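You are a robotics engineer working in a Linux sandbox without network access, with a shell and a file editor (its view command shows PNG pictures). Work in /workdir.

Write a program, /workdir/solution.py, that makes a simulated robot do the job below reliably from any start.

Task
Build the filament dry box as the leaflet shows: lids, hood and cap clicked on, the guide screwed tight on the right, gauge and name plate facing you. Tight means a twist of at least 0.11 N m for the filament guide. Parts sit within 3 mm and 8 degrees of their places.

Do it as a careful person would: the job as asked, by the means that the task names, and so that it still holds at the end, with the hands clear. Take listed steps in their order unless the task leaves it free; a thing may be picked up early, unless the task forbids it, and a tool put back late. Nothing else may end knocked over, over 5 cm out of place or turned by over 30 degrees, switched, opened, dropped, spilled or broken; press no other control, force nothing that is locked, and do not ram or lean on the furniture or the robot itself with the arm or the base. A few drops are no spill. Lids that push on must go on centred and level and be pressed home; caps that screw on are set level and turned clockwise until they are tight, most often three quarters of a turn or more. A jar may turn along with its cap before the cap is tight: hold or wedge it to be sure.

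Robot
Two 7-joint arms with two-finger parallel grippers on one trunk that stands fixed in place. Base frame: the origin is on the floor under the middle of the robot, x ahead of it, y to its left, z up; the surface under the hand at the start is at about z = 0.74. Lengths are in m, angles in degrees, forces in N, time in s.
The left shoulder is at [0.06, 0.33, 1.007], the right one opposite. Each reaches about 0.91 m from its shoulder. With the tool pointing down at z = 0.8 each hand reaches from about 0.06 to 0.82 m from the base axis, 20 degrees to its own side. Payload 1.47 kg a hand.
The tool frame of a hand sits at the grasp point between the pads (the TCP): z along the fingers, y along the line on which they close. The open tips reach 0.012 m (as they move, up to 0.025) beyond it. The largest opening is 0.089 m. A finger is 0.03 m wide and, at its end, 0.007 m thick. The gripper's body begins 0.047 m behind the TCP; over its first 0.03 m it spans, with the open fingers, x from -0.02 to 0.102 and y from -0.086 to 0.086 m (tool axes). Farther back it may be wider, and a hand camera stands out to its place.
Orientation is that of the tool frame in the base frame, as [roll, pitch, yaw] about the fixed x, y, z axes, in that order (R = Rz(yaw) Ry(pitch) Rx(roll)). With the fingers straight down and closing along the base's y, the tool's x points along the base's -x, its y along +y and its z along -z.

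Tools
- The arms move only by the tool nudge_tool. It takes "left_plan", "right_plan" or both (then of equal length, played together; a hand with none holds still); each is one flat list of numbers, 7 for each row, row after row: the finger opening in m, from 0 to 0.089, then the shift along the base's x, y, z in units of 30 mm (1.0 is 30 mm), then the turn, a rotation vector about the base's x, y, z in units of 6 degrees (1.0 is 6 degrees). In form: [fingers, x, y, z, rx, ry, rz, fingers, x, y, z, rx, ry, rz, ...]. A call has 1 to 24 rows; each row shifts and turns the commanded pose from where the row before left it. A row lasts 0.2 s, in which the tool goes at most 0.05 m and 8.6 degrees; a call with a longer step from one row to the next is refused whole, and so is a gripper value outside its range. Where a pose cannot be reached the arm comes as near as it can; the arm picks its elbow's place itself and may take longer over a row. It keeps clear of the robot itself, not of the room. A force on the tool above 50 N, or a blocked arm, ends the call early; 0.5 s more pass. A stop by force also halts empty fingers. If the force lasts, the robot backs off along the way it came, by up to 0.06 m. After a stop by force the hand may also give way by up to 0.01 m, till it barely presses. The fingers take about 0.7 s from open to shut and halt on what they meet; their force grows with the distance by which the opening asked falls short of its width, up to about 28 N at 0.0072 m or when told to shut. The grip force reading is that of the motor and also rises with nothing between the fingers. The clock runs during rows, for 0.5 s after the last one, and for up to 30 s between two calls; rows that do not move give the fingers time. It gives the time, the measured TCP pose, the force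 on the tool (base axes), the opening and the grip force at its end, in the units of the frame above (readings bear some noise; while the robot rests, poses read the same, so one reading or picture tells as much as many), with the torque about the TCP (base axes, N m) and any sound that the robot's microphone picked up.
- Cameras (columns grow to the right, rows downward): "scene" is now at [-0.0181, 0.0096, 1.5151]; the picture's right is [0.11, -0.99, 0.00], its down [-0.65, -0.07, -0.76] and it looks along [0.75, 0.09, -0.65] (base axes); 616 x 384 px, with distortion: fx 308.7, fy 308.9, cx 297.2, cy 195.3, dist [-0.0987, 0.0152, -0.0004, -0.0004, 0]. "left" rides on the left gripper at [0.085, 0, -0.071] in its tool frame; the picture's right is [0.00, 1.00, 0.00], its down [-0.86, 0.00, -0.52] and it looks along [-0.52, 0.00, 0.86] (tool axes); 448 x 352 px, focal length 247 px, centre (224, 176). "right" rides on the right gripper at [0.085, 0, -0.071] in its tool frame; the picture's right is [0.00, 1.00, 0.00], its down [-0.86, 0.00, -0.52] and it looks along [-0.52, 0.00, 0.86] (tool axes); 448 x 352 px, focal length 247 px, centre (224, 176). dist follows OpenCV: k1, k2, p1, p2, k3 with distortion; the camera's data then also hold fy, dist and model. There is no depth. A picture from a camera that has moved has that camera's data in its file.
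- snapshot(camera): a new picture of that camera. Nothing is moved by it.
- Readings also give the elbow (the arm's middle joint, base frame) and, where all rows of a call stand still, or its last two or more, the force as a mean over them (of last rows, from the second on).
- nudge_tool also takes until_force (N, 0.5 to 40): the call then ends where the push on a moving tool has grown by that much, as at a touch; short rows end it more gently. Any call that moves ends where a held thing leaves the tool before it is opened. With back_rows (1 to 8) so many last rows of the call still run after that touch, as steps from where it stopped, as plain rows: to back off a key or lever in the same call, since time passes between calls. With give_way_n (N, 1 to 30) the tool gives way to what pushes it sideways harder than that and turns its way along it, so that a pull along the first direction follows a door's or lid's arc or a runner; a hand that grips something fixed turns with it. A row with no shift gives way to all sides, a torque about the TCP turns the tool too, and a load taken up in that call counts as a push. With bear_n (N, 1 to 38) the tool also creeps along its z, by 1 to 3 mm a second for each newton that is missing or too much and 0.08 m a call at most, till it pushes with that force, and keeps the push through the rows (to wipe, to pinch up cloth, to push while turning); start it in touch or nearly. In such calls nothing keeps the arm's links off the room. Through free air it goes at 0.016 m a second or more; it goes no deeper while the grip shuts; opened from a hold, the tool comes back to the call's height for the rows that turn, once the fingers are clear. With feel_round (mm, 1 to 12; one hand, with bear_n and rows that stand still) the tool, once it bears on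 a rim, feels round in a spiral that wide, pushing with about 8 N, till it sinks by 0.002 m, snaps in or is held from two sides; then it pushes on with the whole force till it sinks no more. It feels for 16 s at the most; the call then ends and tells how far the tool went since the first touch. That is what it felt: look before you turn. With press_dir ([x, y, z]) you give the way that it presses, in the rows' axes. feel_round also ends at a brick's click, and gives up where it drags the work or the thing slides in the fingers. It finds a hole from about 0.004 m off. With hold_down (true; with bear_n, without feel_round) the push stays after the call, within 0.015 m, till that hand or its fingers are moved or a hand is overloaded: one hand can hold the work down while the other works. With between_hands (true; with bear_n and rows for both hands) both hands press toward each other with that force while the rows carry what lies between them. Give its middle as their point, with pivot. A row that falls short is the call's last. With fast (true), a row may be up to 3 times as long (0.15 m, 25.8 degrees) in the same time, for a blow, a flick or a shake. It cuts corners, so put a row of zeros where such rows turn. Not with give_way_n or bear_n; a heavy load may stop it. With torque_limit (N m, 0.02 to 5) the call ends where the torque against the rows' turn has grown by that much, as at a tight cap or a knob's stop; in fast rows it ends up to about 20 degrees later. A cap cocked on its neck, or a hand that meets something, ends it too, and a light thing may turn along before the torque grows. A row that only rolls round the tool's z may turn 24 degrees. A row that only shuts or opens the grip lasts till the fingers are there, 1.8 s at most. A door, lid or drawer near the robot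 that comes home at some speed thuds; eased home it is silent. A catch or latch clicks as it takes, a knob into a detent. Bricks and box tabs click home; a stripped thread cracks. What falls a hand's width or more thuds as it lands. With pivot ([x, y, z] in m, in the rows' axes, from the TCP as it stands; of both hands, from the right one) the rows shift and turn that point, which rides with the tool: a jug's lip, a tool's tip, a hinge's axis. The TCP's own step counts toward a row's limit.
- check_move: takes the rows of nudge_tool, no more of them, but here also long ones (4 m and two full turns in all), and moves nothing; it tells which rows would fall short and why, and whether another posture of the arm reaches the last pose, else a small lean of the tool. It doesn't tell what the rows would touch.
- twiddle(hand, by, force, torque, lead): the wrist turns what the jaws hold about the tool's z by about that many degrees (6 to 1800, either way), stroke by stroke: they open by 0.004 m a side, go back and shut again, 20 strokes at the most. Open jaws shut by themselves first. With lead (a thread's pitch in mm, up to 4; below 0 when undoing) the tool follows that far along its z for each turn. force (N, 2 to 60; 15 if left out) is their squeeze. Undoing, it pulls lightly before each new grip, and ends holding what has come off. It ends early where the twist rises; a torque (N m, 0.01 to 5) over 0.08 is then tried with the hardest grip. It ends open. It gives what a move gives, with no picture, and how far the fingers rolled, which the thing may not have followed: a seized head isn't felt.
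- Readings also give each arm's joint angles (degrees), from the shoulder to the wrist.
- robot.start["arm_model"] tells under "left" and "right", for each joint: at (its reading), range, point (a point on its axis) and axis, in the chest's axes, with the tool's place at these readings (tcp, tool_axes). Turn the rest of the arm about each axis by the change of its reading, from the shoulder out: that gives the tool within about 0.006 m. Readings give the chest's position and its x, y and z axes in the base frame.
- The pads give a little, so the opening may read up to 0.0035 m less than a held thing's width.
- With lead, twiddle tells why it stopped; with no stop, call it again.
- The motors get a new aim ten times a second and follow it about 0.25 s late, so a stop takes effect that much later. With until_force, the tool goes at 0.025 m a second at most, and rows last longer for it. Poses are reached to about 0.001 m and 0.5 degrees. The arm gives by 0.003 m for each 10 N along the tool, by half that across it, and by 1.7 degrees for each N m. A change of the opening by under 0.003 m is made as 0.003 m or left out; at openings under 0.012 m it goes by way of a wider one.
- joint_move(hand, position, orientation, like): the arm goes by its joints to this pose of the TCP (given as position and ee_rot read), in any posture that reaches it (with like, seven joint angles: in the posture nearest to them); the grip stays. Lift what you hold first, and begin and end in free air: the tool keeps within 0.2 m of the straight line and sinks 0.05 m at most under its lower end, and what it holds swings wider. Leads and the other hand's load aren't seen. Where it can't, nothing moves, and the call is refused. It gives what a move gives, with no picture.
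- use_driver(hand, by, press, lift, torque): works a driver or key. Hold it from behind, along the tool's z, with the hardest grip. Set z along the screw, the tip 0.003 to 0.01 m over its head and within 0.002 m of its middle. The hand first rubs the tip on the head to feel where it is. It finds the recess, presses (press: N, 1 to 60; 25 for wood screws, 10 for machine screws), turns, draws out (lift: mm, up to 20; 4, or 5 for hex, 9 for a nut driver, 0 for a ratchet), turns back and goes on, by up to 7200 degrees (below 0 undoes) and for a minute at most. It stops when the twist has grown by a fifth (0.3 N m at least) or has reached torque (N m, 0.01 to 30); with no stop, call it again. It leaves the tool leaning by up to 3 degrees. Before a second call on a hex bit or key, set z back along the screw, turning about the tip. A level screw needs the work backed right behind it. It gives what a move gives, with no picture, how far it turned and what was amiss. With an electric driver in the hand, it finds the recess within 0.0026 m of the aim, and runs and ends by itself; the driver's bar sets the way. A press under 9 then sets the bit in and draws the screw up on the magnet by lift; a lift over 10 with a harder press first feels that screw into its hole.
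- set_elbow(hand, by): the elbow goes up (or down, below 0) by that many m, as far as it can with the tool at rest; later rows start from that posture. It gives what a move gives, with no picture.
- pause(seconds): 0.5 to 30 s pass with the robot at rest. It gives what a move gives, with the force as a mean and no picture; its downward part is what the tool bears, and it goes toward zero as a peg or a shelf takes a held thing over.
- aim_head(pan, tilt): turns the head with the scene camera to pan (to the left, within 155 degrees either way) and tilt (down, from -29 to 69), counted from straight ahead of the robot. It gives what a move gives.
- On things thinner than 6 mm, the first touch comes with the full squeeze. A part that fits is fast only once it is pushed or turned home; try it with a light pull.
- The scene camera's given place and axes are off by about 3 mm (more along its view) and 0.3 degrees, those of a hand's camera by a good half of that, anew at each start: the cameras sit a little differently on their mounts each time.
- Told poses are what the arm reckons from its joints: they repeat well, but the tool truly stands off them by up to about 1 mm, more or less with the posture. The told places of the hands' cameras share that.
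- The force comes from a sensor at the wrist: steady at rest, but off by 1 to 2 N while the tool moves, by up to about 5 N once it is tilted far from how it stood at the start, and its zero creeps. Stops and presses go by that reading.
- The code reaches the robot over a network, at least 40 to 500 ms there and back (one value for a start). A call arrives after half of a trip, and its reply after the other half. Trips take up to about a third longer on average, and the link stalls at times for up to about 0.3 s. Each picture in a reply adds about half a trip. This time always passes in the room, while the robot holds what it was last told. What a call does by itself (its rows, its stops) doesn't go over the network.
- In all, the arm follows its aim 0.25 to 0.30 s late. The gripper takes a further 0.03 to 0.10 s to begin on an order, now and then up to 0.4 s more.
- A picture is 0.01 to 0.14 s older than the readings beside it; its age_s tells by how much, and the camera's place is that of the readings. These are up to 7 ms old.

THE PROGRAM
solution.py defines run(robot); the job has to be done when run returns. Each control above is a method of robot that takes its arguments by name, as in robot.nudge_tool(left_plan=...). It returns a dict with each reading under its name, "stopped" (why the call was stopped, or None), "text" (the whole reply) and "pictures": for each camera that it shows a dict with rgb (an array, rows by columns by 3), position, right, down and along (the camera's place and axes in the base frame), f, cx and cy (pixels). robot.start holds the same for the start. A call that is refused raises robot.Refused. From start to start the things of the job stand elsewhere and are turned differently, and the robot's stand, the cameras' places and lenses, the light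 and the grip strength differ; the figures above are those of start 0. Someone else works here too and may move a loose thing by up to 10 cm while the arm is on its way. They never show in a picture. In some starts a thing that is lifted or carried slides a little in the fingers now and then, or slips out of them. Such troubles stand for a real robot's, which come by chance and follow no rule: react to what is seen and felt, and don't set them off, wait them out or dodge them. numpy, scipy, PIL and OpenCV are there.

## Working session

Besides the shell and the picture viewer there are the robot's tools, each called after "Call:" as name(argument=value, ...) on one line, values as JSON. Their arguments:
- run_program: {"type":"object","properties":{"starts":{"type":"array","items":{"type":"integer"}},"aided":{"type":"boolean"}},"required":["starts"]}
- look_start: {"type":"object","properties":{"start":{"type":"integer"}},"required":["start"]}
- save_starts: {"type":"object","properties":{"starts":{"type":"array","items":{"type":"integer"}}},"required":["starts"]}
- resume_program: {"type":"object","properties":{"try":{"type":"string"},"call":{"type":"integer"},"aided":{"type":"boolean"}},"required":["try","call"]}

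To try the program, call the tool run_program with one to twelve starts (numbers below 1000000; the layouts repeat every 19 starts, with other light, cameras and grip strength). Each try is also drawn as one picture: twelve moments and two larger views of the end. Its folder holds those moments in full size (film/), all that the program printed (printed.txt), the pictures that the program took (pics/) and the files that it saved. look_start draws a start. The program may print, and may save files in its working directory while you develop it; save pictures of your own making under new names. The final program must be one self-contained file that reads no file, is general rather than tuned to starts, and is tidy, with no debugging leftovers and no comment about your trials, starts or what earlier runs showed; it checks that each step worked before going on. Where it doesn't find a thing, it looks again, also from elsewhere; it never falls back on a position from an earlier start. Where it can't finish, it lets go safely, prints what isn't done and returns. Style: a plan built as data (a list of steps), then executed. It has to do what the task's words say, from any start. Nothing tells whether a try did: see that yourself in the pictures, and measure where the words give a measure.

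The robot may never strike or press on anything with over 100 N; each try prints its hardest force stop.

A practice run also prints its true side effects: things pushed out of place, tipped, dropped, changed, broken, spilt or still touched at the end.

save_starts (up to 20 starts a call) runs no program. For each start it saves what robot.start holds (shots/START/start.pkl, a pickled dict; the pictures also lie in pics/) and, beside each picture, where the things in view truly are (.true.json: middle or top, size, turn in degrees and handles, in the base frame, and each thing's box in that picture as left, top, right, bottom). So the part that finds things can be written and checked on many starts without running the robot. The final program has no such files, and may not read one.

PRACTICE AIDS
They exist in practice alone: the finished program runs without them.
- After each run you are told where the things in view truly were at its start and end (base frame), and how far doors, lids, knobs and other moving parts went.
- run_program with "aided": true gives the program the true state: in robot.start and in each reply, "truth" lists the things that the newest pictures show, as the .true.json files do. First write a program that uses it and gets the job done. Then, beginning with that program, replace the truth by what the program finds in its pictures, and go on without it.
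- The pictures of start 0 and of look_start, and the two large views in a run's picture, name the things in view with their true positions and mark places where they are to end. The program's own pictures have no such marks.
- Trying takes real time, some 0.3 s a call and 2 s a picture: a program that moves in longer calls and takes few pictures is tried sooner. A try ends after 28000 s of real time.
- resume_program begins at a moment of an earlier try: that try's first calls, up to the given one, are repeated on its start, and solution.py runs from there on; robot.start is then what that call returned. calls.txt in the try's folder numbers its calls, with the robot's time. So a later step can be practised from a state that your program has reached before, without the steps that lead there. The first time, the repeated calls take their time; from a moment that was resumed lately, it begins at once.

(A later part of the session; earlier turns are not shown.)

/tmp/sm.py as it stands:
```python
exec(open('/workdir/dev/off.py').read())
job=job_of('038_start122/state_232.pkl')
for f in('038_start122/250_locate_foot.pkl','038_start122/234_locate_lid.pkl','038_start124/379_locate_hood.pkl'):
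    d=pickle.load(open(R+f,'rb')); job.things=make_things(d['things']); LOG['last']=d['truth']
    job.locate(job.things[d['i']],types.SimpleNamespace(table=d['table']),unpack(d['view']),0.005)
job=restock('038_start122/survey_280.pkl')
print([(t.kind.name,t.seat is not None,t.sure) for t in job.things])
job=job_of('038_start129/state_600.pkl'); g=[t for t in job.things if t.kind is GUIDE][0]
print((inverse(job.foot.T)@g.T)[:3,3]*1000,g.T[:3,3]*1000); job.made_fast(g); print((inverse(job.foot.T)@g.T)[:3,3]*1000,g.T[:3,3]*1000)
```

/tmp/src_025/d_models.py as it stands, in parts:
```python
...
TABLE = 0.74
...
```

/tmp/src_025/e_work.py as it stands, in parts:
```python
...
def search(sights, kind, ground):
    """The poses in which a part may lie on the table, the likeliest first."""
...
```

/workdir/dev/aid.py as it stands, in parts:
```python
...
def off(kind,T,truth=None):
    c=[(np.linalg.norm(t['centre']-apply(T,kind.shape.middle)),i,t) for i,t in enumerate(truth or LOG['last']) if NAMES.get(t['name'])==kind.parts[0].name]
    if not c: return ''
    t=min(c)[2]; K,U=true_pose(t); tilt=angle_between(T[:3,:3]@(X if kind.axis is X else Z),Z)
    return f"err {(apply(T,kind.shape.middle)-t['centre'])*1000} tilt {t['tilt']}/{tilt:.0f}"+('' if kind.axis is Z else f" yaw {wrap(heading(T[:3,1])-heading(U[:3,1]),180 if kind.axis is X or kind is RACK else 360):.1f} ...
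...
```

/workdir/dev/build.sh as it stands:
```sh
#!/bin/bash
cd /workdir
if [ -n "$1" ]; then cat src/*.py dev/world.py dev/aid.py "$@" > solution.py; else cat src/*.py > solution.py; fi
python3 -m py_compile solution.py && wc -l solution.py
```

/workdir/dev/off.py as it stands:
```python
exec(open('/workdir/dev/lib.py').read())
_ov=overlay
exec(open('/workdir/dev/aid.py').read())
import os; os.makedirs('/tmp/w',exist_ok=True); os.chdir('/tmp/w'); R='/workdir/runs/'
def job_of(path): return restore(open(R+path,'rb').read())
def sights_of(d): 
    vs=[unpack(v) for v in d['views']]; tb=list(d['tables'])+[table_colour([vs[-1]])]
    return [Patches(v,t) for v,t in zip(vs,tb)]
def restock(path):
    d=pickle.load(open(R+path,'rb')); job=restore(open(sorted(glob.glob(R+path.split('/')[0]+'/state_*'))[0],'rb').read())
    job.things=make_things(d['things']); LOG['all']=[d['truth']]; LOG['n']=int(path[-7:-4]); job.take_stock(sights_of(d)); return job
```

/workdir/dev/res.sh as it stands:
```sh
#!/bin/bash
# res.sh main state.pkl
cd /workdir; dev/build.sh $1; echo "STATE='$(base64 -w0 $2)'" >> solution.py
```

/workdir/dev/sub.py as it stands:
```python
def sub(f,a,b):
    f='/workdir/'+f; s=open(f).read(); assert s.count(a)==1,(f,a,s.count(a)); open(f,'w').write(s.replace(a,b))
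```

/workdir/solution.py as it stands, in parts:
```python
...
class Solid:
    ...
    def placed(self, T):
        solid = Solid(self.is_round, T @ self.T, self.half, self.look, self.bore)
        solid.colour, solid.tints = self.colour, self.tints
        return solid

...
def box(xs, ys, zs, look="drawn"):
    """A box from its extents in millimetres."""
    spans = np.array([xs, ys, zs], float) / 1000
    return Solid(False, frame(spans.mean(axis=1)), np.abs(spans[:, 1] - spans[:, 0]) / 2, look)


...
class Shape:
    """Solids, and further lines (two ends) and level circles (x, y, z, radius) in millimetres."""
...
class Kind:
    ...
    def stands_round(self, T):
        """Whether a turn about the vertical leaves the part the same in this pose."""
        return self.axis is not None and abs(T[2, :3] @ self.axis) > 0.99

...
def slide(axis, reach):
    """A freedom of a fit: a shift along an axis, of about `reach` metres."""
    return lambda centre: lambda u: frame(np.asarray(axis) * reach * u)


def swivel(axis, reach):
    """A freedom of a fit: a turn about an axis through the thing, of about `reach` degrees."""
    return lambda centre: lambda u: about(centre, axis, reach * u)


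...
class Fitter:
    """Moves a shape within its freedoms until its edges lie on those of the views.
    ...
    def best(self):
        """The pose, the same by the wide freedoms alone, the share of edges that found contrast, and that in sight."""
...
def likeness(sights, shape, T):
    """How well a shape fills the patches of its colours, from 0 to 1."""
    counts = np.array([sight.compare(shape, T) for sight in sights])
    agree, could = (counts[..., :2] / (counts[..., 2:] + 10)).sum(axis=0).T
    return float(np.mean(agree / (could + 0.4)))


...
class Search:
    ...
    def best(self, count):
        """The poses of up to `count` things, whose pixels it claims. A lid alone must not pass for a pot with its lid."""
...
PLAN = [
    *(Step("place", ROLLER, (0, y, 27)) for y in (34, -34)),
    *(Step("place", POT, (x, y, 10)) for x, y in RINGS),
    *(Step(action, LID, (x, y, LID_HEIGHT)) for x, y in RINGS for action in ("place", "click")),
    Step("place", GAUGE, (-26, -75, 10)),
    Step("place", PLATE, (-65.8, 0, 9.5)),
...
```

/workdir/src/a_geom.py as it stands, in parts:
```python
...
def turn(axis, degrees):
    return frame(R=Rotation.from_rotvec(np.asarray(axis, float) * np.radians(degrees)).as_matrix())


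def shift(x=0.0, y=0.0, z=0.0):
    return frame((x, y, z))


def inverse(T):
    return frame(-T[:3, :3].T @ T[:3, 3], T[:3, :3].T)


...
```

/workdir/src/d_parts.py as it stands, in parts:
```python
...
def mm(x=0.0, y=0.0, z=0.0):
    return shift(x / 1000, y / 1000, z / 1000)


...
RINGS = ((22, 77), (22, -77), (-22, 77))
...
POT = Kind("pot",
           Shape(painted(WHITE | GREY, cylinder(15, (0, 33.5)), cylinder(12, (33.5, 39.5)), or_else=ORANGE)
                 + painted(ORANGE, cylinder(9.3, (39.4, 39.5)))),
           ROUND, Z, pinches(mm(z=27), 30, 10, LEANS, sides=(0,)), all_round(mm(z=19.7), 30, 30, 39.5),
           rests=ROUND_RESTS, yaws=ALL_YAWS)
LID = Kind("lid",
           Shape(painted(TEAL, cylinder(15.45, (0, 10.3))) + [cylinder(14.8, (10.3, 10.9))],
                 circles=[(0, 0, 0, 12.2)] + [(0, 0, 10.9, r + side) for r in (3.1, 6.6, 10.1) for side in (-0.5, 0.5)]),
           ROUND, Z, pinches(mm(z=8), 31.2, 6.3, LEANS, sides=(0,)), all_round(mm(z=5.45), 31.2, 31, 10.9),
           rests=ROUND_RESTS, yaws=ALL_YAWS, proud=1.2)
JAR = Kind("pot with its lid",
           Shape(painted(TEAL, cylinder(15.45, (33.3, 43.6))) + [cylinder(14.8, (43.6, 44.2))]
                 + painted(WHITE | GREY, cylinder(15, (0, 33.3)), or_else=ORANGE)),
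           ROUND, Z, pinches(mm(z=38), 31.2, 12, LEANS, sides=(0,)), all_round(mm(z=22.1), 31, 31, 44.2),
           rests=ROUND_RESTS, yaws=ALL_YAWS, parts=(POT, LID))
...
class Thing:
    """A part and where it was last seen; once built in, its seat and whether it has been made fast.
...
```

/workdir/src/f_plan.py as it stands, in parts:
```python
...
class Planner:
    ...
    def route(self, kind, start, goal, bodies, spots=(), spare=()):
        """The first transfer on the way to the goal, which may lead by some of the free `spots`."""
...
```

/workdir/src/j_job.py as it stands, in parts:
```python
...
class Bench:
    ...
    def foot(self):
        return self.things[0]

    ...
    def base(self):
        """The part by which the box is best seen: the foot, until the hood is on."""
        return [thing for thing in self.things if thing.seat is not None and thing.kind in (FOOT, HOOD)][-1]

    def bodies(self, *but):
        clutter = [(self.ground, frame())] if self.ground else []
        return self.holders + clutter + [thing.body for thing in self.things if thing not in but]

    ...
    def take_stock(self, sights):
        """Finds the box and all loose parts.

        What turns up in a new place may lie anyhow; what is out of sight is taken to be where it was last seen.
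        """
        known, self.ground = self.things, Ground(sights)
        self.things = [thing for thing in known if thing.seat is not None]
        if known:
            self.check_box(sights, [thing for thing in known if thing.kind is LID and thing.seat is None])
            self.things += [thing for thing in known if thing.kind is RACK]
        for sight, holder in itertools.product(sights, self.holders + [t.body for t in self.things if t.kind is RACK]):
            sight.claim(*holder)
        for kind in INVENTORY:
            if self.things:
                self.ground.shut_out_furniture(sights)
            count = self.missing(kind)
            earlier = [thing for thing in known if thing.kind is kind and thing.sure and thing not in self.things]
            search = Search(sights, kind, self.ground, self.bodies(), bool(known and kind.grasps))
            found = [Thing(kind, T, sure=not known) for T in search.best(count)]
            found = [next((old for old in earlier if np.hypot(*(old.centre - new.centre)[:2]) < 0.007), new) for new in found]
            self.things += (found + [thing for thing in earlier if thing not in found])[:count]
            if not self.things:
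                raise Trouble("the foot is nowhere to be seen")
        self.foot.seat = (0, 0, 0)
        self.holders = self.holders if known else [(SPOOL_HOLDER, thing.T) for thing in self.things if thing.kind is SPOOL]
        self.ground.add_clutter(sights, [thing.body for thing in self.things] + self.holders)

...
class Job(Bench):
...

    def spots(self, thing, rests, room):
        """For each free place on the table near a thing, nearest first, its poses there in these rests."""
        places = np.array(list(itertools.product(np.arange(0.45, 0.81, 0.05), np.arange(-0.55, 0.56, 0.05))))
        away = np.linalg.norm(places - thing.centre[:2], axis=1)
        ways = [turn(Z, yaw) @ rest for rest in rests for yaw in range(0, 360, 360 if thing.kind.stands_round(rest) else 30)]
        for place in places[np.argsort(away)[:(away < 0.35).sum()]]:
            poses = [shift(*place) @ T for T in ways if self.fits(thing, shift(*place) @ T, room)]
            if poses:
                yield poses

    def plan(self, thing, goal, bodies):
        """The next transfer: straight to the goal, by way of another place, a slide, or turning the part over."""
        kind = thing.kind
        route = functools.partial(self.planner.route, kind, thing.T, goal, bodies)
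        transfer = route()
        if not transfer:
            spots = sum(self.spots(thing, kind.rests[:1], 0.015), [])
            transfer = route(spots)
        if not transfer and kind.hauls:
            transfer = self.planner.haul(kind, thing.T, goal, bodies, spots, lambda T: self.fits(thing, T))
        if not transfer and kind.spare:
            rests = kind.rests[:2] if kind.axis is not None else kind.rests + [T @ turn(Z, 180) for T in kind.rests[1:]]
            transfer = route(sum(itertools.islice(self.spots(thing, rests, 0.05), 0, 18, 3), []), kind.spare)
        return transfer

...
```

```bash
cd /workdir && cat > /tmp/e5.py <<'EOF'
exec(open('/workdir/dev/sub.py').read())
sub('src/j_job.py','''    def spots(self, thing, rests, room):
        """For each free place on the table near a thing, nearest first, its poses there in these rests."""''','''    def spots(self, thing, rests, room, within=0.35):
        """For each free place on the table near a thing, nearest first, its poses there in these rests."""''')
sub('src/j_job.py','(away < 0.35).sum()','(away < within).sum()')
sub('src/j_job.py','''            transfer = route(sum(itertools.islice(self.spots(thing, rests, 0.05), 0, 18, 3), []), kind.spare)
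''','''            free = list(self.spots(thing, rests, 0.05, 0.65))
            for some in (free[:18:3], free[1::len(free) // 8 + 1]):
                transfer = transfer or route(sum(some, []), kind.spare)
''')
EOF
python3 /tmp/e5.py && dev/build.sh dev/none.py && cat > /tmp/j5.py <<'EOF'
exec(open('/workdir/dev/off.py').read())
for seat in RINGS:
    job=job_of('041_start129/state_364.pkl')
    job.things=[t for t in job.things if not (t.kind in (POT,LID) and t.seat[:2]==seat)]
    jar=Thing(JAR,shift(0.6,0.1,TABLE),True); job.things.append(jar)
    jar.T=shift(0.862,-0.227,TABLE+0.0155)@turn(Z,60)@turn(Y,90)@mm(z=-22)
    job.plan(jar,job.foot.T@mm(*seat,10),job.bodies(jar))
EOF
timeout 560 python3 /tmp/j5.py 2>&1 | cut -c1-200
```

```text
2192 solution.py
 #364 plan pot with its lid r27 lean 25/25 open 0.055/0.043 q [  4  71   5  46   6  40 -62] to [550.  -50.  755.4] VIA tilt 90 cpu 3
 #364 plan pot with its lid r27 lean 25/25 open 0.055/0.043 q [  4  71   5  46   6  40 -62] to [550.  -50.  755.4] VIA tilt 90 cpu 3
 #364 plan pot with its lid r27 lean 25/25 open 0.055/0.043 q [  4  71   5  46   6  40 -62] to [550.  -50.  755.4] VIA tilt 90 cpu 4
```

```bash
cd /workdir && dev/res.sh dev/none.py runs/041_start129/state_364.pkl && echo "RESURVEY=True" >> solution.py && sed -n 360,366p runs/041_start129/calls.txt | cut -c1-120
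```

```text
2192 solution.py
360 659.6 s nudge_tool
361 659.8 s snapshot
362 662.5 s joint_move
363 662.8 s snapshot
364 688.4 s pause
365 693.3 s joint_move
366 696.0 s nudge_tool
```

Call:
resume_program(try="041_start129", call=364, aided=true)

```text
start 129: the program ran to its end; ended at 1721 s after 502 calls; force stops 0; side effects: none; picture: runs/042_start129/film.png
truly, at the start (base frame, m): spool roller middle [0.525, -0.145, 0.763], turned -93.0 degrees; spool roller middle [0.521, -0.215, 0.763], turned -93.0 degrees; silica gel pot middle [0.814, 0.253, 0.76], turned -34.0 degrees; silica gel pot middle [0.585, 0.131, 0.76], turned -74.0 degrees; silica gel pot middle [0.687, 0.281, 0.76], turned -176.0 degrees; humidity gauge middle [0.593, -0.229, 0.756], turned -104.0 degrees; name plate middle [0.55, -0.284, 0.752], turned -117.0 degrees; sample spool middle [0.826, 0.093, 0.806], turned -61.0 degrees; gel pot lid middle [0.558, 0.073, 0.745], turned -20.0 degrees; gel pot lid middle [0.674, 0.102, 0.745], turned -45.0 degrees; gel pot lid middle [0.551, 0.189, 0.745], turned -89.0 degrees; clear hood middle [0.76, -0.362, 0.789], turned -68.0 degrees; filament guide middle [0.551, -0.342, 0.755], turned -26.0 degrees; dust cap middle [0.713, -0.572, 0.748], turned 15.0 degrees; roller holder middle [0.523, -0.179, 0.751], turned -93.0 degrees
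truly, at the end (base frame, m): spool roller middle [0.709, -0.067, 0.767], turned -91.0 degrees; spool roller middle [0.709, -0.135, 0.767], turned -91.0 degrees; silica gel pot middle [0.73, -0.178, 0.77], turned -14.0 degrees; silica gel pot middle [0.732, -0.024, 0.77], turned -89.0 degrees; silica gel pot middle [0.688, -0.024, 0.77], turned 152.0 degrees; humidity gauge middle [0.682, -0.175, 0.766], turned -91.0 degrees; name plate middle [0.643, -0.1, 0.762], turned -91.0 degrees; sample spool middle [0.71, -0.101, 0.827], turned -91.0 degrees; gel pot lid middle [0.73, -0.178, 0.79], turned -1.0 degrees; gel pot lid middle [0.732, -0.024, 0.79], turned -46.0 degrees; gel pot lid middle [0.688, -0.024, 0.79], turned -105.0 degrees; clear hood middle [0.709, -0.101, 0.836], turned -91.0 degrees; filament guide middle [0.708, -0.173, 0.917], turned -15.0 degrees; dust cap middle [0.708, -0.173, 0.932], turned 47.0 degrees
LEFT 0
```

```bash
cd /workdir && grep -v -e nudge -e joint -e pause -e 'locate' -e held runs/042_start129/log.txt | cut -c1-170 | head -60; grep -c snap runs/042_start129/log.txt
```

```text
 #391 found pot with its lid m0 [ 863.1 -222.8  755.5] err [1.1 4.2 0.5] tilt 88/90
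 #391 found hood m0 [ 619.2 -301.3  788.4] err [  3.2   6.7 -12.6] tilt 82/90 yaw -0.8
 #391 found guide m0 [ 537.6 -343.9  755. ] err [-0.4  2.1  0. ] tilt 0/0
 #391 found cap m0 [ 711.9 -570.1  748. ] err [-1.1  1.9  0. ] tilt 0/0
 #391 stock cpu 26 foot err [-1.4  1.8 -0.3] tilt 0/0 yaw -0.2 unsure ['pot with its lid', 'hood', 'guide'] UNSEATED pot UNSEATED lid MISSING pot MISSING lid
== place pot 392 758.8 cpu 28
 #392 examine pot with its lid
 #399 found pot with its lid m0 [ 863.4 -225.5  755.5] err [1.4 1.5 0.5] tilt 88/90
 #399 plan pot with its lid NONE cpu 3 [ 863.4 -225.5  755.5]
 #399 plan pot with its lid r18 lean 25/25 open 0.055/0.043 q [  4  71   5  45   6  41 -62] to [550.  -50.  755.4] VIA tilt 90 cpu 3
 #399 plan hood r4 lean 75/15 open 0.084/0.072 q [ -39   33   10  129   95   67 -162] to [ 650. -400.  740.]  cpu 0
the hood is not where it was; looking again
 #436 found pot with its lid m0 [ 863.2 -223.   755.5] err [1.2 4.  0.5] tilt 88/90
 #436 found hood m0 [ 616.1 -306.3  800.7] err [ 0.1  1.7 -0.3] tilt 82/82 yaw -0.4
 #436 found guide m0 [ 537.6 -344.   755. ] err [-0.4  2.   0. ] tilt 0/0
 #436 found cap m0 [ 711.6 -570.2  748. ] err [-1.4  1.8  0. ] tilt 0/0
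 #436 stock cpu 32 foot err [-0.5  1.8 -0.3] tilt 0/0 yaw -0.3 unsure ['hood', 'guide'] MISSING pot MISSING lid
== place pot 437 879.9 cpu 71
 #437 plan pot with its lid NONE cpu 3 [ 863.4 -225.5  755.5]
 #437 plan pot with its lid r18 lean 25/25 open 0.055/0.043 q [  4  71   5  45   6  41 -62] to [ 600.  -500.   755.4] VIA tilt 90 cpu 3
 #437 plan hood r30 lean 82/15 open 0.040/0.028 q [-39  28  10 140 114  73 -83] to [ 650. -400.  740.]  cpu 0
 #444 plan hood r30 lean 82/15 open 0.040/0.028 q [-39  28  10 140 113  73 -83] to [ 650. -400.  740.]  cpu 0
 #456 down left -0.1
== place pot 459 928.2 cpu 79
 #459 plan pot with its lid r18 lean 25/25 open 0.055/0.043 q [  4  71   5  45   6  41 -62] to [550.  -50.  755.4] VIA tilt 90 cpu 4
 #463 plan pot with its lid r27 lean 25/25 open 0.055/0.043 q [  4  71   5  45   6  41 -61] to [550.  -50.  755.4] VIA tilt 90 cpu 4
 #476 down left -0.0
 #478 examine pot with its lid
 #490 found pot with its lid m0 [542.2 -29.2 755.5] err [-0.8  1.8  0.5] tilt 88/90
 #490 plan pot with its lid r33 lean 30/60 open 0.055/0.043 q [ 50  40  -9  98 -29  54 -58] to [550. -50. 740.] VIA tilt 0 cpu 3
 #492 plan pot with its lid r33 lean 30/60 open 0.055/0.043 q [ 50  40  -9  98 -29  54 -58] to [550. -50. 740.] VIA tilt 0 cpu 3
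 #504 down left 0.8
 #506 examine pot with its lid
 #518 found pot with its lid m0 [550.9 -48.8 762.1] err [-0.1  0.2  2.1] tilt 0/0
 #518 plan pot with its lid r4 lean 30/30 open 0.055/0.043 q [   9   36   12   99   28   55 -119] to [ 731.1 -177.2  750. ]  cpu 1
 #520 plan pot with its lid r4 lean 30/30 open 0.055/0.043 q [   9   36   12  100   28   55 -119] to [ 731.1 -177.2  750. ]  cpu 1
 #533 down left 1.1
 #536 result pot [ 21.3 -77.6  10. ] (22, -77, 10)
== place hood 537 1110.2 cpu 105
 #537 plan hood r6 lean 15/15 open 0.084/0.072 q [ -11   41    3   64    3   88 -159] to [ 709.8 -101.2  751.2]  cpu 0
 #543 plan hood r6 lean 15/15 open 0.084/0.072 q [ -11   42    3   64    3   88 -159] to [ 709.8 -101.2  751.2]  cpu 0
 #556 down left -0.5
 #559 result hood [-0.3  0.1 11.2] (0, 0, 10)
== click hood 560 1160.4 cpu 108
== place guide 577 1187.4 cpu 108
 #577 examine guide
 #591 found guide m0 [ 537.9 -346.6  755. ] err [-0.1 -0.6  0. ] tilt 0/0
 #591 plan guide r1 lean 8/8 open 0.050/0.038 q [ -2  17   0 135   1  20  -3] to [ 709.6 -171.2  907.1]  cpu 0
 #593 plan guide r1 lean 8/8 open 0.050/0.038 q [ -2  17   0 135   1  20  -3] to [ 709.6 -171.2  907.1]  cpu 0
 #607 down left -0.6
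 #610 result guide [ -0.3 -72.7 167.1] (0, -71.8, 162.3)
== screw guide 611 1255.3 cpu 114
  twists False
  twists False
  twists False
  twists False
  twists False
  twists False
  twists False
  twists False
2
```

View /workdir/runs/042_start129/film.png

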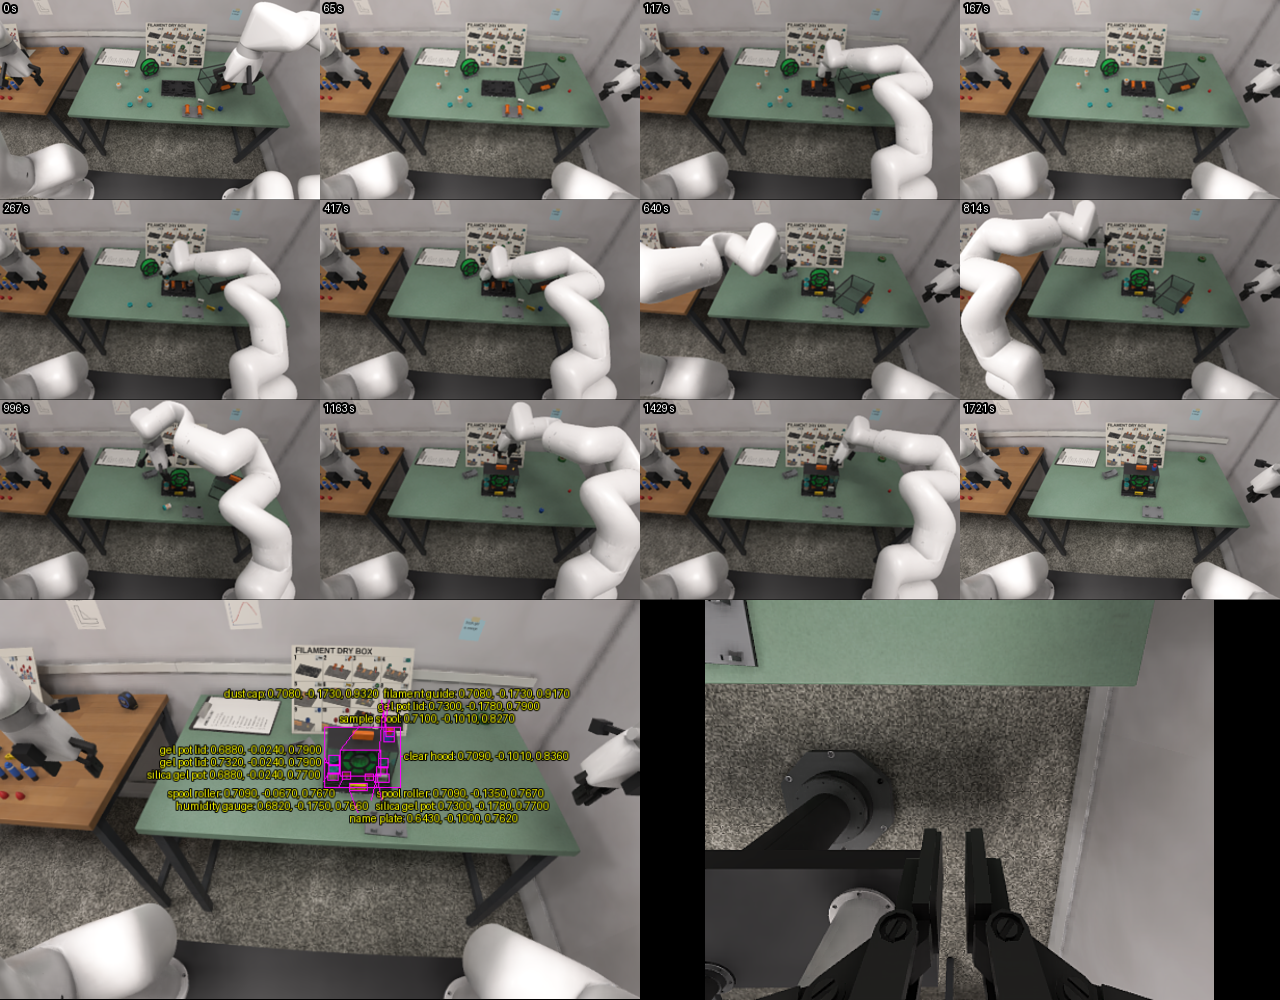

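```bash
cd /workdir && dev/build.sh && cat src/a_geom.py src/d_models.py && python3 - <<'EOF'
import ast,re,collections
s=open('/workdir/solution.py').read(); t=ast.parse(s)
defs=set()
for n in ast.walk(t):
    if isinstance(n,(ast.FunctionDef,ast.ClassDef)): defs.add(n.name)
for n in t.body:
    if isinstance(n,ast.Assign):
        for x in n.targets:
            for y in ast.walk(x):
                if isinstance(y,ast.Name): defs.add(y.id)
    if isinstance(n,(ast.Import,ast.ImportFrom)):
        for a in n.names: defs.add((a.asname or a.name).split('.')[0])
for n in ast.walk(t):
    if isinstance(n,ast.Attribute) and isinstance(n.ctx,ast.Store): defs.add(n.attr)
w=collections.Counter(re.findall(r'\w+',s))
print('unused',[d for d in defs if w[d]<2])
print('long',[(i+1,len(l)) for i,l in enumerate(s.splitlines()) if len(l)>125])
print([l for l in s.splitlines() if re.search(r'open\(|truth|pickle|print\(|debug|start \d|trial',l)])
EOF
```

```text
2053 solution.py
import collections
import contextlib
import copy
import functools
import itertools

import cv2
import numpy as np
from scipy import ndimage
from scipy.spatial.transform import Rotation

HANDS = ("left", "right")
X, Y, Z = np.eye(3)


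class Trouble(Exception):
    """A step did not work out; the job looks again and tries once more."""


class NoWay(Trouble):
    """No way was found to get at a part or to bring it where it is wanted."""


class Misfit(Trouble):
    """A held part does not go down where it should."""


# ---------------------------------------------------------------- frames

def frame(p=(0, 0, 0), R=None):
    T = np.eye(4)
    T[:3, 3] = p
    if R is not None:
        T[:3, :3] = R
    return T


def turn(axis, degrees):
    return frame(R=Rotation.from_rotvec(np.asarray(axis, float) * np.radians(degrees)).as_matrix())


def shift(x=0.0, y=0.0, z=0.0):
    return frame((x, y, z))


def inverse(T):
    return frame(-T[:3, :3].T @ T[:3, 3], T[:3, :3].T)


def apply(T, points):
    return np.asarray(points, float) @ T[:3, :3].T + T[:3, 3]


def about(point, axis, degrees):
    return frame(point) @ turn(axis, degrees) @ frame(-np.asarray(point))


def unit(v):
    return v / (np.linalg.norm(v, axis=-1, keepdims=True) + 1e-12)


def angle_between(a, b):
    return float(np.degrees(np.arccos(np.clip(unit(a) @ unit(b), -1, 1))))


def swing(a, b):
    """Rotation vector, in degrees, of the least turn that brings the direction a to b."""
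    return unit(np.cross(a, b)) * angle_between(a, b)


def heading(v):
    return float(np.degrees(np.arctan2(v[1], v[0])))


def wrap(degrees, period=360.0):
    return (degrees + period / 2) % period - period / 2


def distance(A, B):
    return float(np.linalg.norm(A[:3, 3] - B[:3, 3]))


def twist_between(A, B):
    """Rotation vector, in degrees and base axes, that turns A into B."""
    return Rotation.from_matrix(B[:3, :3] @ A[:3, :3].T).as_rotvec(degrees=True)


def tool_axes(azimuth, lean):
    """Tool leaning `lean` from straight down toward `azimuth`, its camera on that side."""
    return turn(Z, azimuth) @ turn(Y, -lean) @ turn(X, 180)


# ---------------------------------------------------------------- the hand

TABLE = 0.74
OPEN = 0.089
MOUNT = frame((0.085, 0, -0.071), np.array([[0, 1, 0], [-0.85535, 0, -0.51805], [-0.51805, 0, 0.85535]]).T)


def finger_tip(gap):
    """How far the finger tips reach beyond the TCP; they swing on links."""
    return float(np.sqrt(0.055 ** 2 - (gap / 2 - 0.009) ** 2) - 0.030)


def hand_parts(gap):
    """The solids of a hand at this opening, each with the room it is to keep and its grain."""
    g, t = gap * 500, finger_tip(gap) * 1000
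    parts = [(cylinder(57, (-160, -76)), 0.006, 0.016), (box((50, 103), (-22, 22), (-100, -47)), 0.006, 0.014)]
    for s in (-1, 1):
        parts += [(box((-15, 15), (s * g, s * (g + 7.5)), (t - 14, t)), 0.001, 0.005),
                  (box((-15, 15), (s * g, s * (g + 12)), (t - 37, t - 14)), 0.001, 0.008),
                  (box((-20, 20), (s * g, s * (g + 22)), (t - 51, t - 37)), 0.002, 0.014),
                  (box((-20, 20), (s * g, s * (g + 39)), (-76, t - 51)), 0.003, 0.014)]
    return parts


@functools.lru_cache(None)
def hand_points(gap):
    clouds = [(solid.surface(grain), room) for solid, room, grain in hand_parts(gap)]
    return np.vstack([c for c, _ in clouds]), np.hstack([np.full(len(c), room) for c, room in clouds])


def finger_shape(gap):
    return Shape([solid for solid, _, _ in hand_parts(gap)[2:]])


def finger_outline(gap):
    """The edges of the finger tips as the hand's own camera sees them."""
    g, t = gap * 500, finger_tip(gap) * 1000 - 1.4
    lines = []
    for s in (-1, 1):
        inner, outer = s * g, s * (g + 7.5)
        lines += [[(14.8, s * (g + 2), t - 0.25), (14.8, outer, t - 0.25)], [(12, inner, t), (-12, inner, t)],
                  [(-14.6, inner, t - 2), (-14.6, inner, t - 26)], [(14.8, outer, t), (14.8, outer, t - 13)]]
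    return Shape([box((-1, 1), (-1, 1), (t - 1, t), "plain")], lines, clear=True)

unused ['run']
long [(1078, 138), (1225, 126), (1568, 126), (1577, 126), (1579, 128), (1636, 130), (1637, 134)]
['            for point in apart(points[self.ground.is_open(points)]):', '        votes = (agree / (could + 2)).reshape(len(rays), -1) * self.ground.is_open(rays)', '            rough = sorted((f for f in rough if self.ground.is_open(apply(f.T, kind.shape.middle))), key=lambda f: -f.score)', '    def is_open(self, points):', '        return self.ground.is_open(np.vstack([points, round_about])).all() and not crowded(points, room, self.bodies(thing))', '                print("a latch popped; pressing again")', '                print(f"{trouble}; looking again")', '        print(f"not done: {step.action} the {step.kind.name}")']
```

```bash
cd /workdir && awk 'length>124 {print FILENAME": "FNR": "$0}' src/*.py; echo; grep -n '#' solution.py | grep -v -- '-----' | head; cat src/e_view.py | sed -n 1,175p
```

```text
src/f_plan.py: 61:         ways = [(hold.cost + cost, chain) for hold in holds for cost, chain in [onward.get((hold.hand, id(hold.grasp)), (0, 0))] if chain]
src/f_plan.py: 208:                 legs = (self.transfer(kind, A, B, a, b, bodies, 3) for (A, a), (B, b) in zip([(start, picks)] + chain, chain))
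src/j_job.py: 142:             found = [next((old for old in earlier if np.hypot(*(old.centre - new.centre)[:2]) < 0.007), new) for new in found]
src/j_job.py: 151:         """Follows the box if it has been shifted, and gives up the parts that are neither seen nor covered in their seats."""
src/j_job.py: 153:         built = Shape([solid.placed(inverse(base.T) @ thing.T) for thing in self.things for solid in thing.kind.shape.coloured])
src/j_job.py: 210:         slid = Fitter([view], shape, tool @ grip, [slide(x, 0.007), slide(z, 0.007), swivel(y, 10)], rocking + [slide(y, 0.0008)])
src/j_job.py: 211:         fits = [(odds * fit.score * likeness([sight], shape, fit.T), fit.T) for odds, fit in ((1.25, still.best()), (1, slid.best()))]
src/j_job.py: 274:         ways = [turn(Z, yaw) @ rest for rest in rests for yaw in range(0, 360, 360 if thing.kind.stands_round(rest) else 30)]


# ---------------------------------------------------------------- pictures

class View:
    """A picture, its camera's frame (right, down, along) and what blocks its sight."""

    def __init__(self, picture):
        self.T = frame(picture["position"], np.array([picture["right"], picture["down"], picture["along"]]).T)
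        self.blockers = []
        self.rgb = cv2.GaussianBlur(np.asarray(picture["rgb"], np.float32), (0, 0), 0.6)
        self.K = np.array([[picture["f"], 0, picture["cx"] - 0.5],
                           [0, picture.get("fy", picture["f"]), picture["cy"] - 0.5], [0, 0, 1]])
        self.dist = np.array(picture.get("dist", np.zeros(5)), float)

    def moved(self, T, blockers=()):
        view = copy.copy(self)
        view.T, view.blockers = T, list(blockers)
        return view

    @property
    def eye(self):
        return self.T[:3, 3]

    def project(self, points):
        c = apply(inverse(self.T), np.atleast_2d(points))
        n = c[:, :2] / np.maximum(c[:, 2:], 1e-3)
        r2 = np.minimum((n ** 2).sum(axis=1, keepdims=True), 3.0)
        return n * (1 + self.dist[0] * r2 + self.dist[1] * r2 ** 2) * np.diag(self.K)[:2] + self.K[:2, 2]

    def on_level(self, pixels, z):
        """Where the rays through these pixels meet the level z."""
        n = cv2.undistortPoints(np.array(pixels, float).reshape(-1, 1, 2), self.K, self.dist)[:, 0]
        rays = np.c_[n, np.ones(len(n))] @ self.T[:3, :3].T
        return self.eye + rays * (z - self.eye[2]) / np.minimum(rays[:, 2:], -1e-3)

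    def shows(self, points, others=(), border=3):
        """Which points are inside the picture and not behind a hand or one of `others`."""
        points = np.atleast_2d(points)
        uv = self.project(points)
        seen = ((uv >= border) & (uv < np.array(self.rgb.shape[1::-1]) - 1 - border)).all(axis=1)
        for shape, T in self.blockers:
            seen &= ~shape.hides(T, self.eye, points, 0.0012)
        for shape, T in others:
            seen &= ~shape.hides(T, self.eye, points, 0.0002)
        return seen

    def colours(self, uv, image=None):
        image = self.rgb if image is None else image
        uv = np.asarray(uv, np.float32)
        flat = uv.reshape(-1, uv.shape[-2], 2)
        values = cv2.remap(image, flat[..., 0], flat[..., 1], cv2.INTER_LINEAR, borderMode=cv2.BORDER_REPLICATE)
        return values.reshape(uv.shape[:-1] + image.shape[2:])


class Outline:
    """The edges of a shape that a view can see, in the shape's own frame."""

    def __init__(self, view, shape, T, others):
        depth = np.linalg.norm(apply(T, shape.middle) - view.eye)
        points, along = shape.edges(T, view.eye, 2.5 * depth / view.K[0, 0])
        whole = np.ones(len(points), bool) if shape.clear else ~shape.hides(T, view.eye, points, -0.0002)
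        keep = whole & view.shows(points, others)
        self.view, self.share = view, keep.sum() / max(whole.sum(), 1)
        self.points, self.along = apply(inverse(T), points[keep]), along[keep] @ T[:3, :3]


class Profile:
    """The contrast found across each edge point of an outline at one pose."""

    TICK = 0.5

    def __init__(self, outline, T, span):
        self.view = view = outline.view
        self.points = apply(T, outline.points)
        self.offsets = np.arange(-span, span + self.TICK / 2, self.TICK)
        self.uv = view.project(self.points)
        tangent = unit(view.project(apply(T, outline.points + 1e-4 * outline.along)) - self.uv)
        self.normal = tangent[:, ::-1] * [1, -1]
        across = self.uv[:, None] + self.normal[:, None] * np.r_[-span - 0.5, self.offsets, span + 0.5][:, None]
        colour = sum(view.colours(across + k * tangent[:, None]) for k in (-1, 0, 1)) / 3
        level = ndimage.uniform_filter1d(colour.mean(axis=2), 13, axis=1)[:, 1:-1]
        self.contrast = np.linalg.norm(colour[:, 2:] - colour[:, :-2], axis=2) / (level + 25)
        self.merit = self.contrast ** 2 / (self.contrast ** 2 + 0.08 ** 2)

    def slopes(self, moves):
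        """Pixels across the edge for one unit of each move."""
        return np.stack([((self.view.project(apply(m(0.01), self.points)) - self.uv) * self.normal).sum(axis=1) * 100
                         for m in moves], axis=1)

    def nearest_edge(self, width):
        """Offset of the likeliest edge across each point, and its weight."""
        c = self.contrast
        peak = (c[:, 1:-1] >= c[:, :-2]) & (c[:, 1:-1] > c[:, 2:])
        score = peak * np.sqrt(c[:, 1:-1]) * np.exp(-0.5 * (self.offsets[1:-1] / width) ** 2)
        rows, k = np.arange(len(c)), score.argmax(axis=1) + 1
        a, b, d = c[rows, k - 1], c[rows, k], c[rows, k + 1]
        offset = self.offsets[k] + self.TICK * np.clip(0.5 * (a - d) / np.minimum(a - 2 * b + d, -1e-9), -0.5, 0.5)
        return offset, self.merit[rows, k] * (score.max(axis=1) > 0)


def slide(axis, reach):
    """A freedom of a fit: a shift along an axis, of about `reach` metres."""
    return lambda centre: lambda u: frame(np.asarray(axis) * reach * u)


def swivel(axis, reach):
    """A freedom of a fit: a turn about an axis through the thing, of about `reach` degrees."""
    return lambda centre: lambda u: about(centre, axis, reach * u)


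Fit = collections.namedtuple("Fit", "T plain score share")


class Fitter:
    """Moves a shape within its freedoms until its edges lie on those of the views.

    Only the `wide` freedoms are searched; the `narrow` ones just take up what is left.
    """

    def __init__(self, views, shape, T, wide, narrow=(), others=()):
        self.views, self.shape, self.start, self.others, self.wide = views, shape, T, others, len(wide)
        self.moves = [freedom(apply(T, shape.middle)) for freedom in (*wide, *narrow)]

    def pose(self, amounts):
        return functools.reduce(lambda T, pair: pair[0](pair[1]) @ T, zip(self.moves, amounts), self.start)

    def outlines(self, amounts):
        found = [Outline(view, self.shape, self.pose(amounts), self.others) for view in self.views]
        return [outline for outline in found if len(outline.points) >= 8]

    def peaks(self, outlines, amounts, scale, count):
        """The best few places on a grid round `amounts`."""
        profiles = [Profile(outline, self.pose(amounts), 9 + int(20 * scale ** 2)) for outline in outlines]
        slopes = np.vstack([p.slopes(self.moves[:self.wide]) for p in profiles])
        ticks = int(min(15, 2500 ** (1 / self.wide))) | 1
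        grid = scale * np.array(list(itertools.product(np.linspace(-1, 1, ticks), repeat=self.wide)))
        coarse = scale * np.sqrt((slopes ** 2).mean(axis=0)).max() / (ticks - 1) / Profile.TICK
        merit = ndimage.gaussian_filter1d(np.vstack([p.merit for p in profiles]), max(0.7 * coarse, 0.5), axis=1)
        some = np.arange(0, len(merit), 1 + len(merit) // 500)
        index = np.rint(grid @ slopes[some].T / Profile.TICK + merit.shape[1] // 2).astype(int)
        score = merit[some, np.clip(index, 0, merit.shape[1] - 1)].mean(axis=1)
        top = ndimage.maximum_filter(score.reshape([ticks] * self.wide), 3).ravel() == score
        return [amounts + np.pad(grid[k], (0, len(amounts) - self.wide)) for k in np.argsort(-score * top)[:count]]

    def polish(self, outlines, amounts):
        for width in (2.0, 1.3, 1.0, 0.8):
            profiles = [Profile(outline, self.pose(amounts), 5) for outline in outlines]
            offset, weight = np.hstack([p.nearest_edge(width) for p in profiles])
            slopes, step = np.vstack([p.slopes(self.moves) for p in profiles]), 0 * amounts
            for _ in range(4):
                w = weight / (1 + ((offset - slopes @ step) / (0.7 * width)) ** 2) ** 2
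                step = np.linalg.solve(slopes.T @ (slopes * w[:, None]) + 4 * np.eye(len(step)),
                                       slopes.T @ (w * offset) - 4 * amounts)
            amounts = amounts + step
        offset, weight = np.hstack([Profile(o, self.pose(amounts), 3).nearest_edge(1.0) for o in outlines])
        return float(np.mean(weight * np.exp(-offset ** 2))), amounts

    def best(self):
        """The pose, the same by the wide freedoms alone, the share of edges that found contrast, and that in sight."""
        none = np.zeros(len(self.moves))
        first, found = self.outlines(none), []
        for rough in [none] + (self.peaks(first, none, 1.0, 2) if first else []):
            outlines = first if rough is none else self.outlines(rough)
            if outlines:
                starts = [none] * (rough is none) + self.peaks(outlines, rough, 0.3, 2)
                found += [self.polish(outlines, amounts) for amounts in starts]
        amounts = max(found, key=lambda f: f[0] * (1 - 0.03 * f[1] @ f[1]), default=(0, none))[1]
        outlines = self.outlines(amounts)
        if not outlines:
            return Fit(self.start, self.start, 0.0, 0.0)
        score, amounts = self.polish(outlines, amounts)
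        return Fit(self.pose(amounts), self.pose(amounts[:self.wide]), score, max(outline.share for outline in outlines))
```

```bash
cd /workdir && cat > /tmp/e6.py <<'EOF'
exec(open('/workdir/dev/sub.py').read())
sub('src/a_geom.py','import collections\nimport contextlib','''"""Builds the filament dry box.

The steps stand in PLAN at the end of this file. Parts are found in the cameras' pictures by their colours and edges,
and each move is planned against models of the hands and of all that stands on the table. Every step is checked
by sight, force or sound; after any trouble the table is looked over afresh and the plan is taken up where it is open.
Lengths are in metres and angles in degrees; the shapes and seats of the parts are in millimetres.
"""
import collections
import contextlib''')
sub('src/f_plan.py','''        ways = [(hold.cost + cost, chain) for hold in holds for cost, chain in [onward.get((hold.hand, id(hold.grasp)), (0, 0))] if chain]
''','''        ways = [(hold.cost, onward.get((hold.hand, id(hold.grasp)))) for hold in holds]
        ways = [(cost + rest[0], rest[1]) for cost, rest in ways if rest]
''')
sub('src/f_plan.py','''                legs = (self.transfer(kind, A, B, a, b, bodies, 3) for (A, a), (B, b) in zip([(start, picks)] + chain, chain))
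''','''                legs = (self.transfer(kind, A, B, a, b, bodies, 3)
                        for (A, a), (B, b) in zip([(start, picks)] + chain, chain))
''')
sub('src/j_job.py','''            found = [Thing(kind, T, sure=not known) for T in search.best(count)]
            found = [next((old for old in earlier if np.hypot(*(old.centre - new.centre)[:2]) < 0.007), new) for new in found]
''','''            found = [next((old for old in earlier if np.hypot(*(old.centre - new.centre)[:2]) < 0.007), new)
                     for new in [Thing(kind, T, sure=not known) for T in search.best(count)]]
''')
sub('src/j_job.py','''"""Follows the box if it has been shifted, and gives up the parts that are neither seen nor covered in their seats."""''',
'''"""Follows the box if it has been shifted, and gives up parts that are neither seen nor covered in their seats."""''')
sub('src/j_job.py','''        built = Shape([solid.placed(inverse(base.T) @ thing.T) for thing in self.things for solid in thing.kind.shape.coloured])
''','''        built = Shape([solid.placed(inverse(base.T) @ thing.T)
                       for thing in self.things for solid in thing.kind.shape.coloured])
''')
sub('src/j_job.py','''        slid = Fitter([view], shape, tool @ grip, [slide(x, 0.007), slide(z, 0.007), swivel(y, 10)], rocking + [slide(y, 0.0008)])
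        fits = [(odds * fit.score * likeness([sight], shape, fit.T), fit.T) for odds, fit in ((1.25, still.best()), (1, slid.best()))]
''','''        slid = Fitter([view], shape, tool @ grip, [slide(x, 0.007), slide(z, 0.007), swivel(y, 10)],
                      rocking + [slide(y, 0.0008)])
        fits = [(odds * fit.score * likeness([sight], shape, fit.T), fit.T)
                for odds, fit in ((1.25, still.best()), (1, slid.best()))]
''')
sub('src/j_job.py','''        ways = [turn(Z, yaw) @ rest for rest in rests for yaw in range(0, 360, 360 if thing.kind.stands_round(rest) else 30)]
''','''        ways = [turn(Z, yaw) @ rest
                for rest in rests for yaw in range(0, 360, 360 if thing.kind.stands_round(rest) else 30)]
''')
EOF
python3 /tmp/e6.py && dev/build.sh dev/none.py && timeout 500 python3 /tmp/j5.py 2>&1 | cut -c1-150 && python3 /tmp/sm.py 2>&1 | cut -c1-150 | tail -8 && dev/build.sh && cp solution.py dev/clean_v1.py
```

```text
2205 solution.py
 #364 plan pot with its lid r27 lean 25/25 open 0.055/0.043 q [  4  71   5  46   6  40 -62] to [550.  -50.  755.4] VIA tilt 90 cpu 3
 #364 plan pot with its lid r27 lean 25/25 open 0.055/0.043 q [  4  71   5  46   6  40 -62] to [550.  -50.  755.4] VIA tilt 90 cpu 3
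 #364 plan pot with its lid r27 lean 25/25 open 0.055/0.043 q [  4  71   5  46   6  40 -62] to [550.  -50.  755.4] VIA tilt 90 cpu 3
 #280 found guide m0 [ 491.8 -118.9  755. ] err [-1.2  0.1  0. ] tilt 0/0
 #280 found cap m0 [ 518.3 -206.5  748. ] err [-0.7 -0.5  0. ] tilt 0/0
 #280 found name plate m0 [470.1 -60.1 752. ] err [-0.9 -0.1 -0. ] tilt 0/0 yaw 179.1
 #280 found gauge m0 [442.3  -8.  756. ] err [-0.7  0.   0. ] tilt 0/0 yaw 179.5
 #280 stock cpu 71 foot err [-0.6 -1.5 -0.3] tilt 0/0 yaw -0.1 unsure []
[('foot', True, False), ('roller', True, True), ('roller', True, True), ('pot', True, True), ('pot', True, True), ('pot', True, True), ('lid', True, T
[ -4.2 -73.7 162.3] [ 705.5 -173.4  902.3]
[  0.  -71.8 162.3] [ 705.5 -173.4  902.3]
2066 solution.py
```

Call:
run_program(starts=[152,153])

```text
start 152: the program ran to its end; ended at 1182 s after 625 calls; force stops 0; side effects: none; picture: runs/043_start152/film.png
truly, at the start (base frame, m): spool roller middle [0.478, 0.131, 0.763], turned -95.0 degrees; spool roller middle [0.473, 0.061, 0.763], turned -95.0 degrees; silica gel pot middle [0.621, 0.263, 0.76], turned 141.0 degrees; silica gel pot middle [0.621, 0.355, 0.76], turned 167.0 degrees; silica gel pot middle [0.776, -0.013, 0.76], turned 50.0 degrees; humidity gauge middle [0.479, -0.017, 0.756], turned 158.0 degrees; name plate middle [0.471, -0.158, 0.752], turned 4.0 degrees; sample spool middle [0.73, 0.197, 0.806], turned -74.0 degrees; gel pot lid middle [0.514, 0.253, 0.745], turned -49.0 degrees; gel pot lid middle [0.514, 0.312, 0.745], turned -88.0 degrees; gel pot lid middle [0.484, 0.386, 0.745], turned -168.0 degrees; clear hood middle [0.72, -0.271, 0.789], turned 43.0 degrees; filament guide middle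 [0.47, -0.269, 0.755], turned -162.0 degrees; dust cap middle [0.521, -0.264, 0.748], turned -90.0 degrees; roller holder middle [0.476, 0.097, 0.751], turned -95.0 degrees; dry box foot middle [0.65, 0.0, 0.756], turned -90.0 degrees
truly, at the end (base frame, m): spool roller middle [0.659, -0.035, 0.767], turned -91.0 degrees; spool roller middle [0.659, 0.034, 0.767], turned -91.0 degrees; silica gel pot middle [0.68, -0.078, 0.77], turned 111.0 degrees; silica gel pot middle [0.638, 0.076, 0.77], turned 137.0 degrees; humidity gauge middle [0.633, -0.076, 0.766], turned -91.0 degrees; name plate middle [0.593, -0.001, 0.762], turned -91.0 degrees; sample spool middle [0.659, -0.001, 0.827], turned -91.0 degrees; gel pot lid middle [0.681, 0.076, 0.79], turned -78.0 degrees; gel pot lid middle [0.68, -0.078, 0.79], turned -133.0 degrees; gel pot lid middle [0.638, 0.076, 0.79], turned 146.0 degrees; clear hood middle [0.659, -0.001, 0.836], turned -91.0 degrees; filament guide middle [0.658, -0.073, 0.917], turned -133.0 degrees; dust cap middle [0.658, -0.073, 0.932], turned -75.0 degrees

start 153: the program ran to its end; ended at 1314 s after 679 calls; force stops 0; side effects: none; picture: runs/043_start153/film.png
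truly, at the start (base frame, m): spool roller middle [0.669, -0.003, 0.763], turned -87.0 degrees; spool roller middle [0.673, -0.073, 0.763], turned -87.0 degrees; silica gel pot middle [0.609, 0.086, 0.76], turned -112.0 degrees; silica gel pot middle [0.617, 0.255, 0.76], turned -105.0 degrees; silica gel pot middle [0.773, 0.286, 0.76], turned -153.0 degrees; humidity gauge middle [0.634, -0.16, 0.756], turned 59.0 degrees; name plate middle [0.746, -0.262, 0.752], turned 160.0 degrees; sample spool middle [0.768, 0.134, 0.806], turned -110.0 degrees; gel pot lid middle [0.596, 0.031, 0.745], turned 177.0 degrees; gel pot lid middle [0.69, 0.097, 0.745], turned -176.0 degrees; gel pot lid middle [0.62, 0.144, 0.745], turned 84.0 degrees; clear hood middle [0.857, -0.373, 0.826], turned -97.0 degrees; filament guide middle [0.666, -0.244, 0.755], turned 90.0 degrees; dust cap middle [0.647, -0.289, 0.748], turned -105.0 degrees; roller holder middle [0.671, -0.037, 0.751], turned -87.0 degrees; spool holder middle [0.768, 0.134, 0.753], turned -110.0 degrees
truly, at the end (base frame, m): spool roller middle [0.81, -0.138, 0.767], turned -90.0 degrees; spool roller middle [0.811, -0.069, 0.767], turned -90.0 degrees; silica gel pot middle [0.833, -0.026, 0.77], turned -129.0 degrees; silica gel pot middle [0.789, -0.026, 0.77], turned -135.0 degrees; silica gel pot middle [0.832, -0.18, 0.77], turned 176.0 degrees; humidity gauge middle [0.785, -0.178, 0.766], turned -90.0 degrees; name plate middle [0.744, -0.103, 0.762], turned -90.0 degrees; sample spool middle [0.81, -0.103, 0.827], turned -90.0 degrees; gel pot lid middle [0.832, -0.18, 0.79], turned 163.0 degrees; gel pot lid middle [0.833, -0.026, 0.79], turned 168.0 degrees; gel pot lid middle [0.789,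 -0.026, 0.79], turned 82.0 degrees; clear hood middle [0.81, -0.103, 0.836], turned -90.0 degrees; filament guide middle [0.81, -0.175, 0.917], turned 91.0 degrees; dust cap middle [0.81, -0.175, 0.932], turned -76.0 degrees
the right arm was stopped in row 7 (right hand): the held thing left the tool; the commanded pose is now the measured one; looking again
```

```bash
cd /workdir && cmp solution.py dev/clean_v1.py && echo same && for r in runs/043_*; do echo "== $r"; cat $r/printed.txt; ls $r; done; head -5 runs/043_start152/calls.txt; ls runs/043_start152/film
```

```text
same
== runs/043_start152
calls.txt
film
film.png
pics
printed.txt
solution.py
== runs/043_start153
the right arm was stopped in row 7 (right hand): the held thing left the tool; the commanded pose is now the measured one; looking again
calls.txt
film
film.png
pics
printed.txt
solution.py
1 3.2 s joint_move
2 6.4 s joint_move
3 8.0 s nudge_tool
4 8.3 s snapshot
5 11.2 s nudge_tool
00_0s.png
01_39s.png
02_91s.png
03_146s.png
04_206s.png
05_288s.png
06_399s.png
07_557s.png
08_724s.png
09_896s.png
10_1050s.png
11_1182s.png
```

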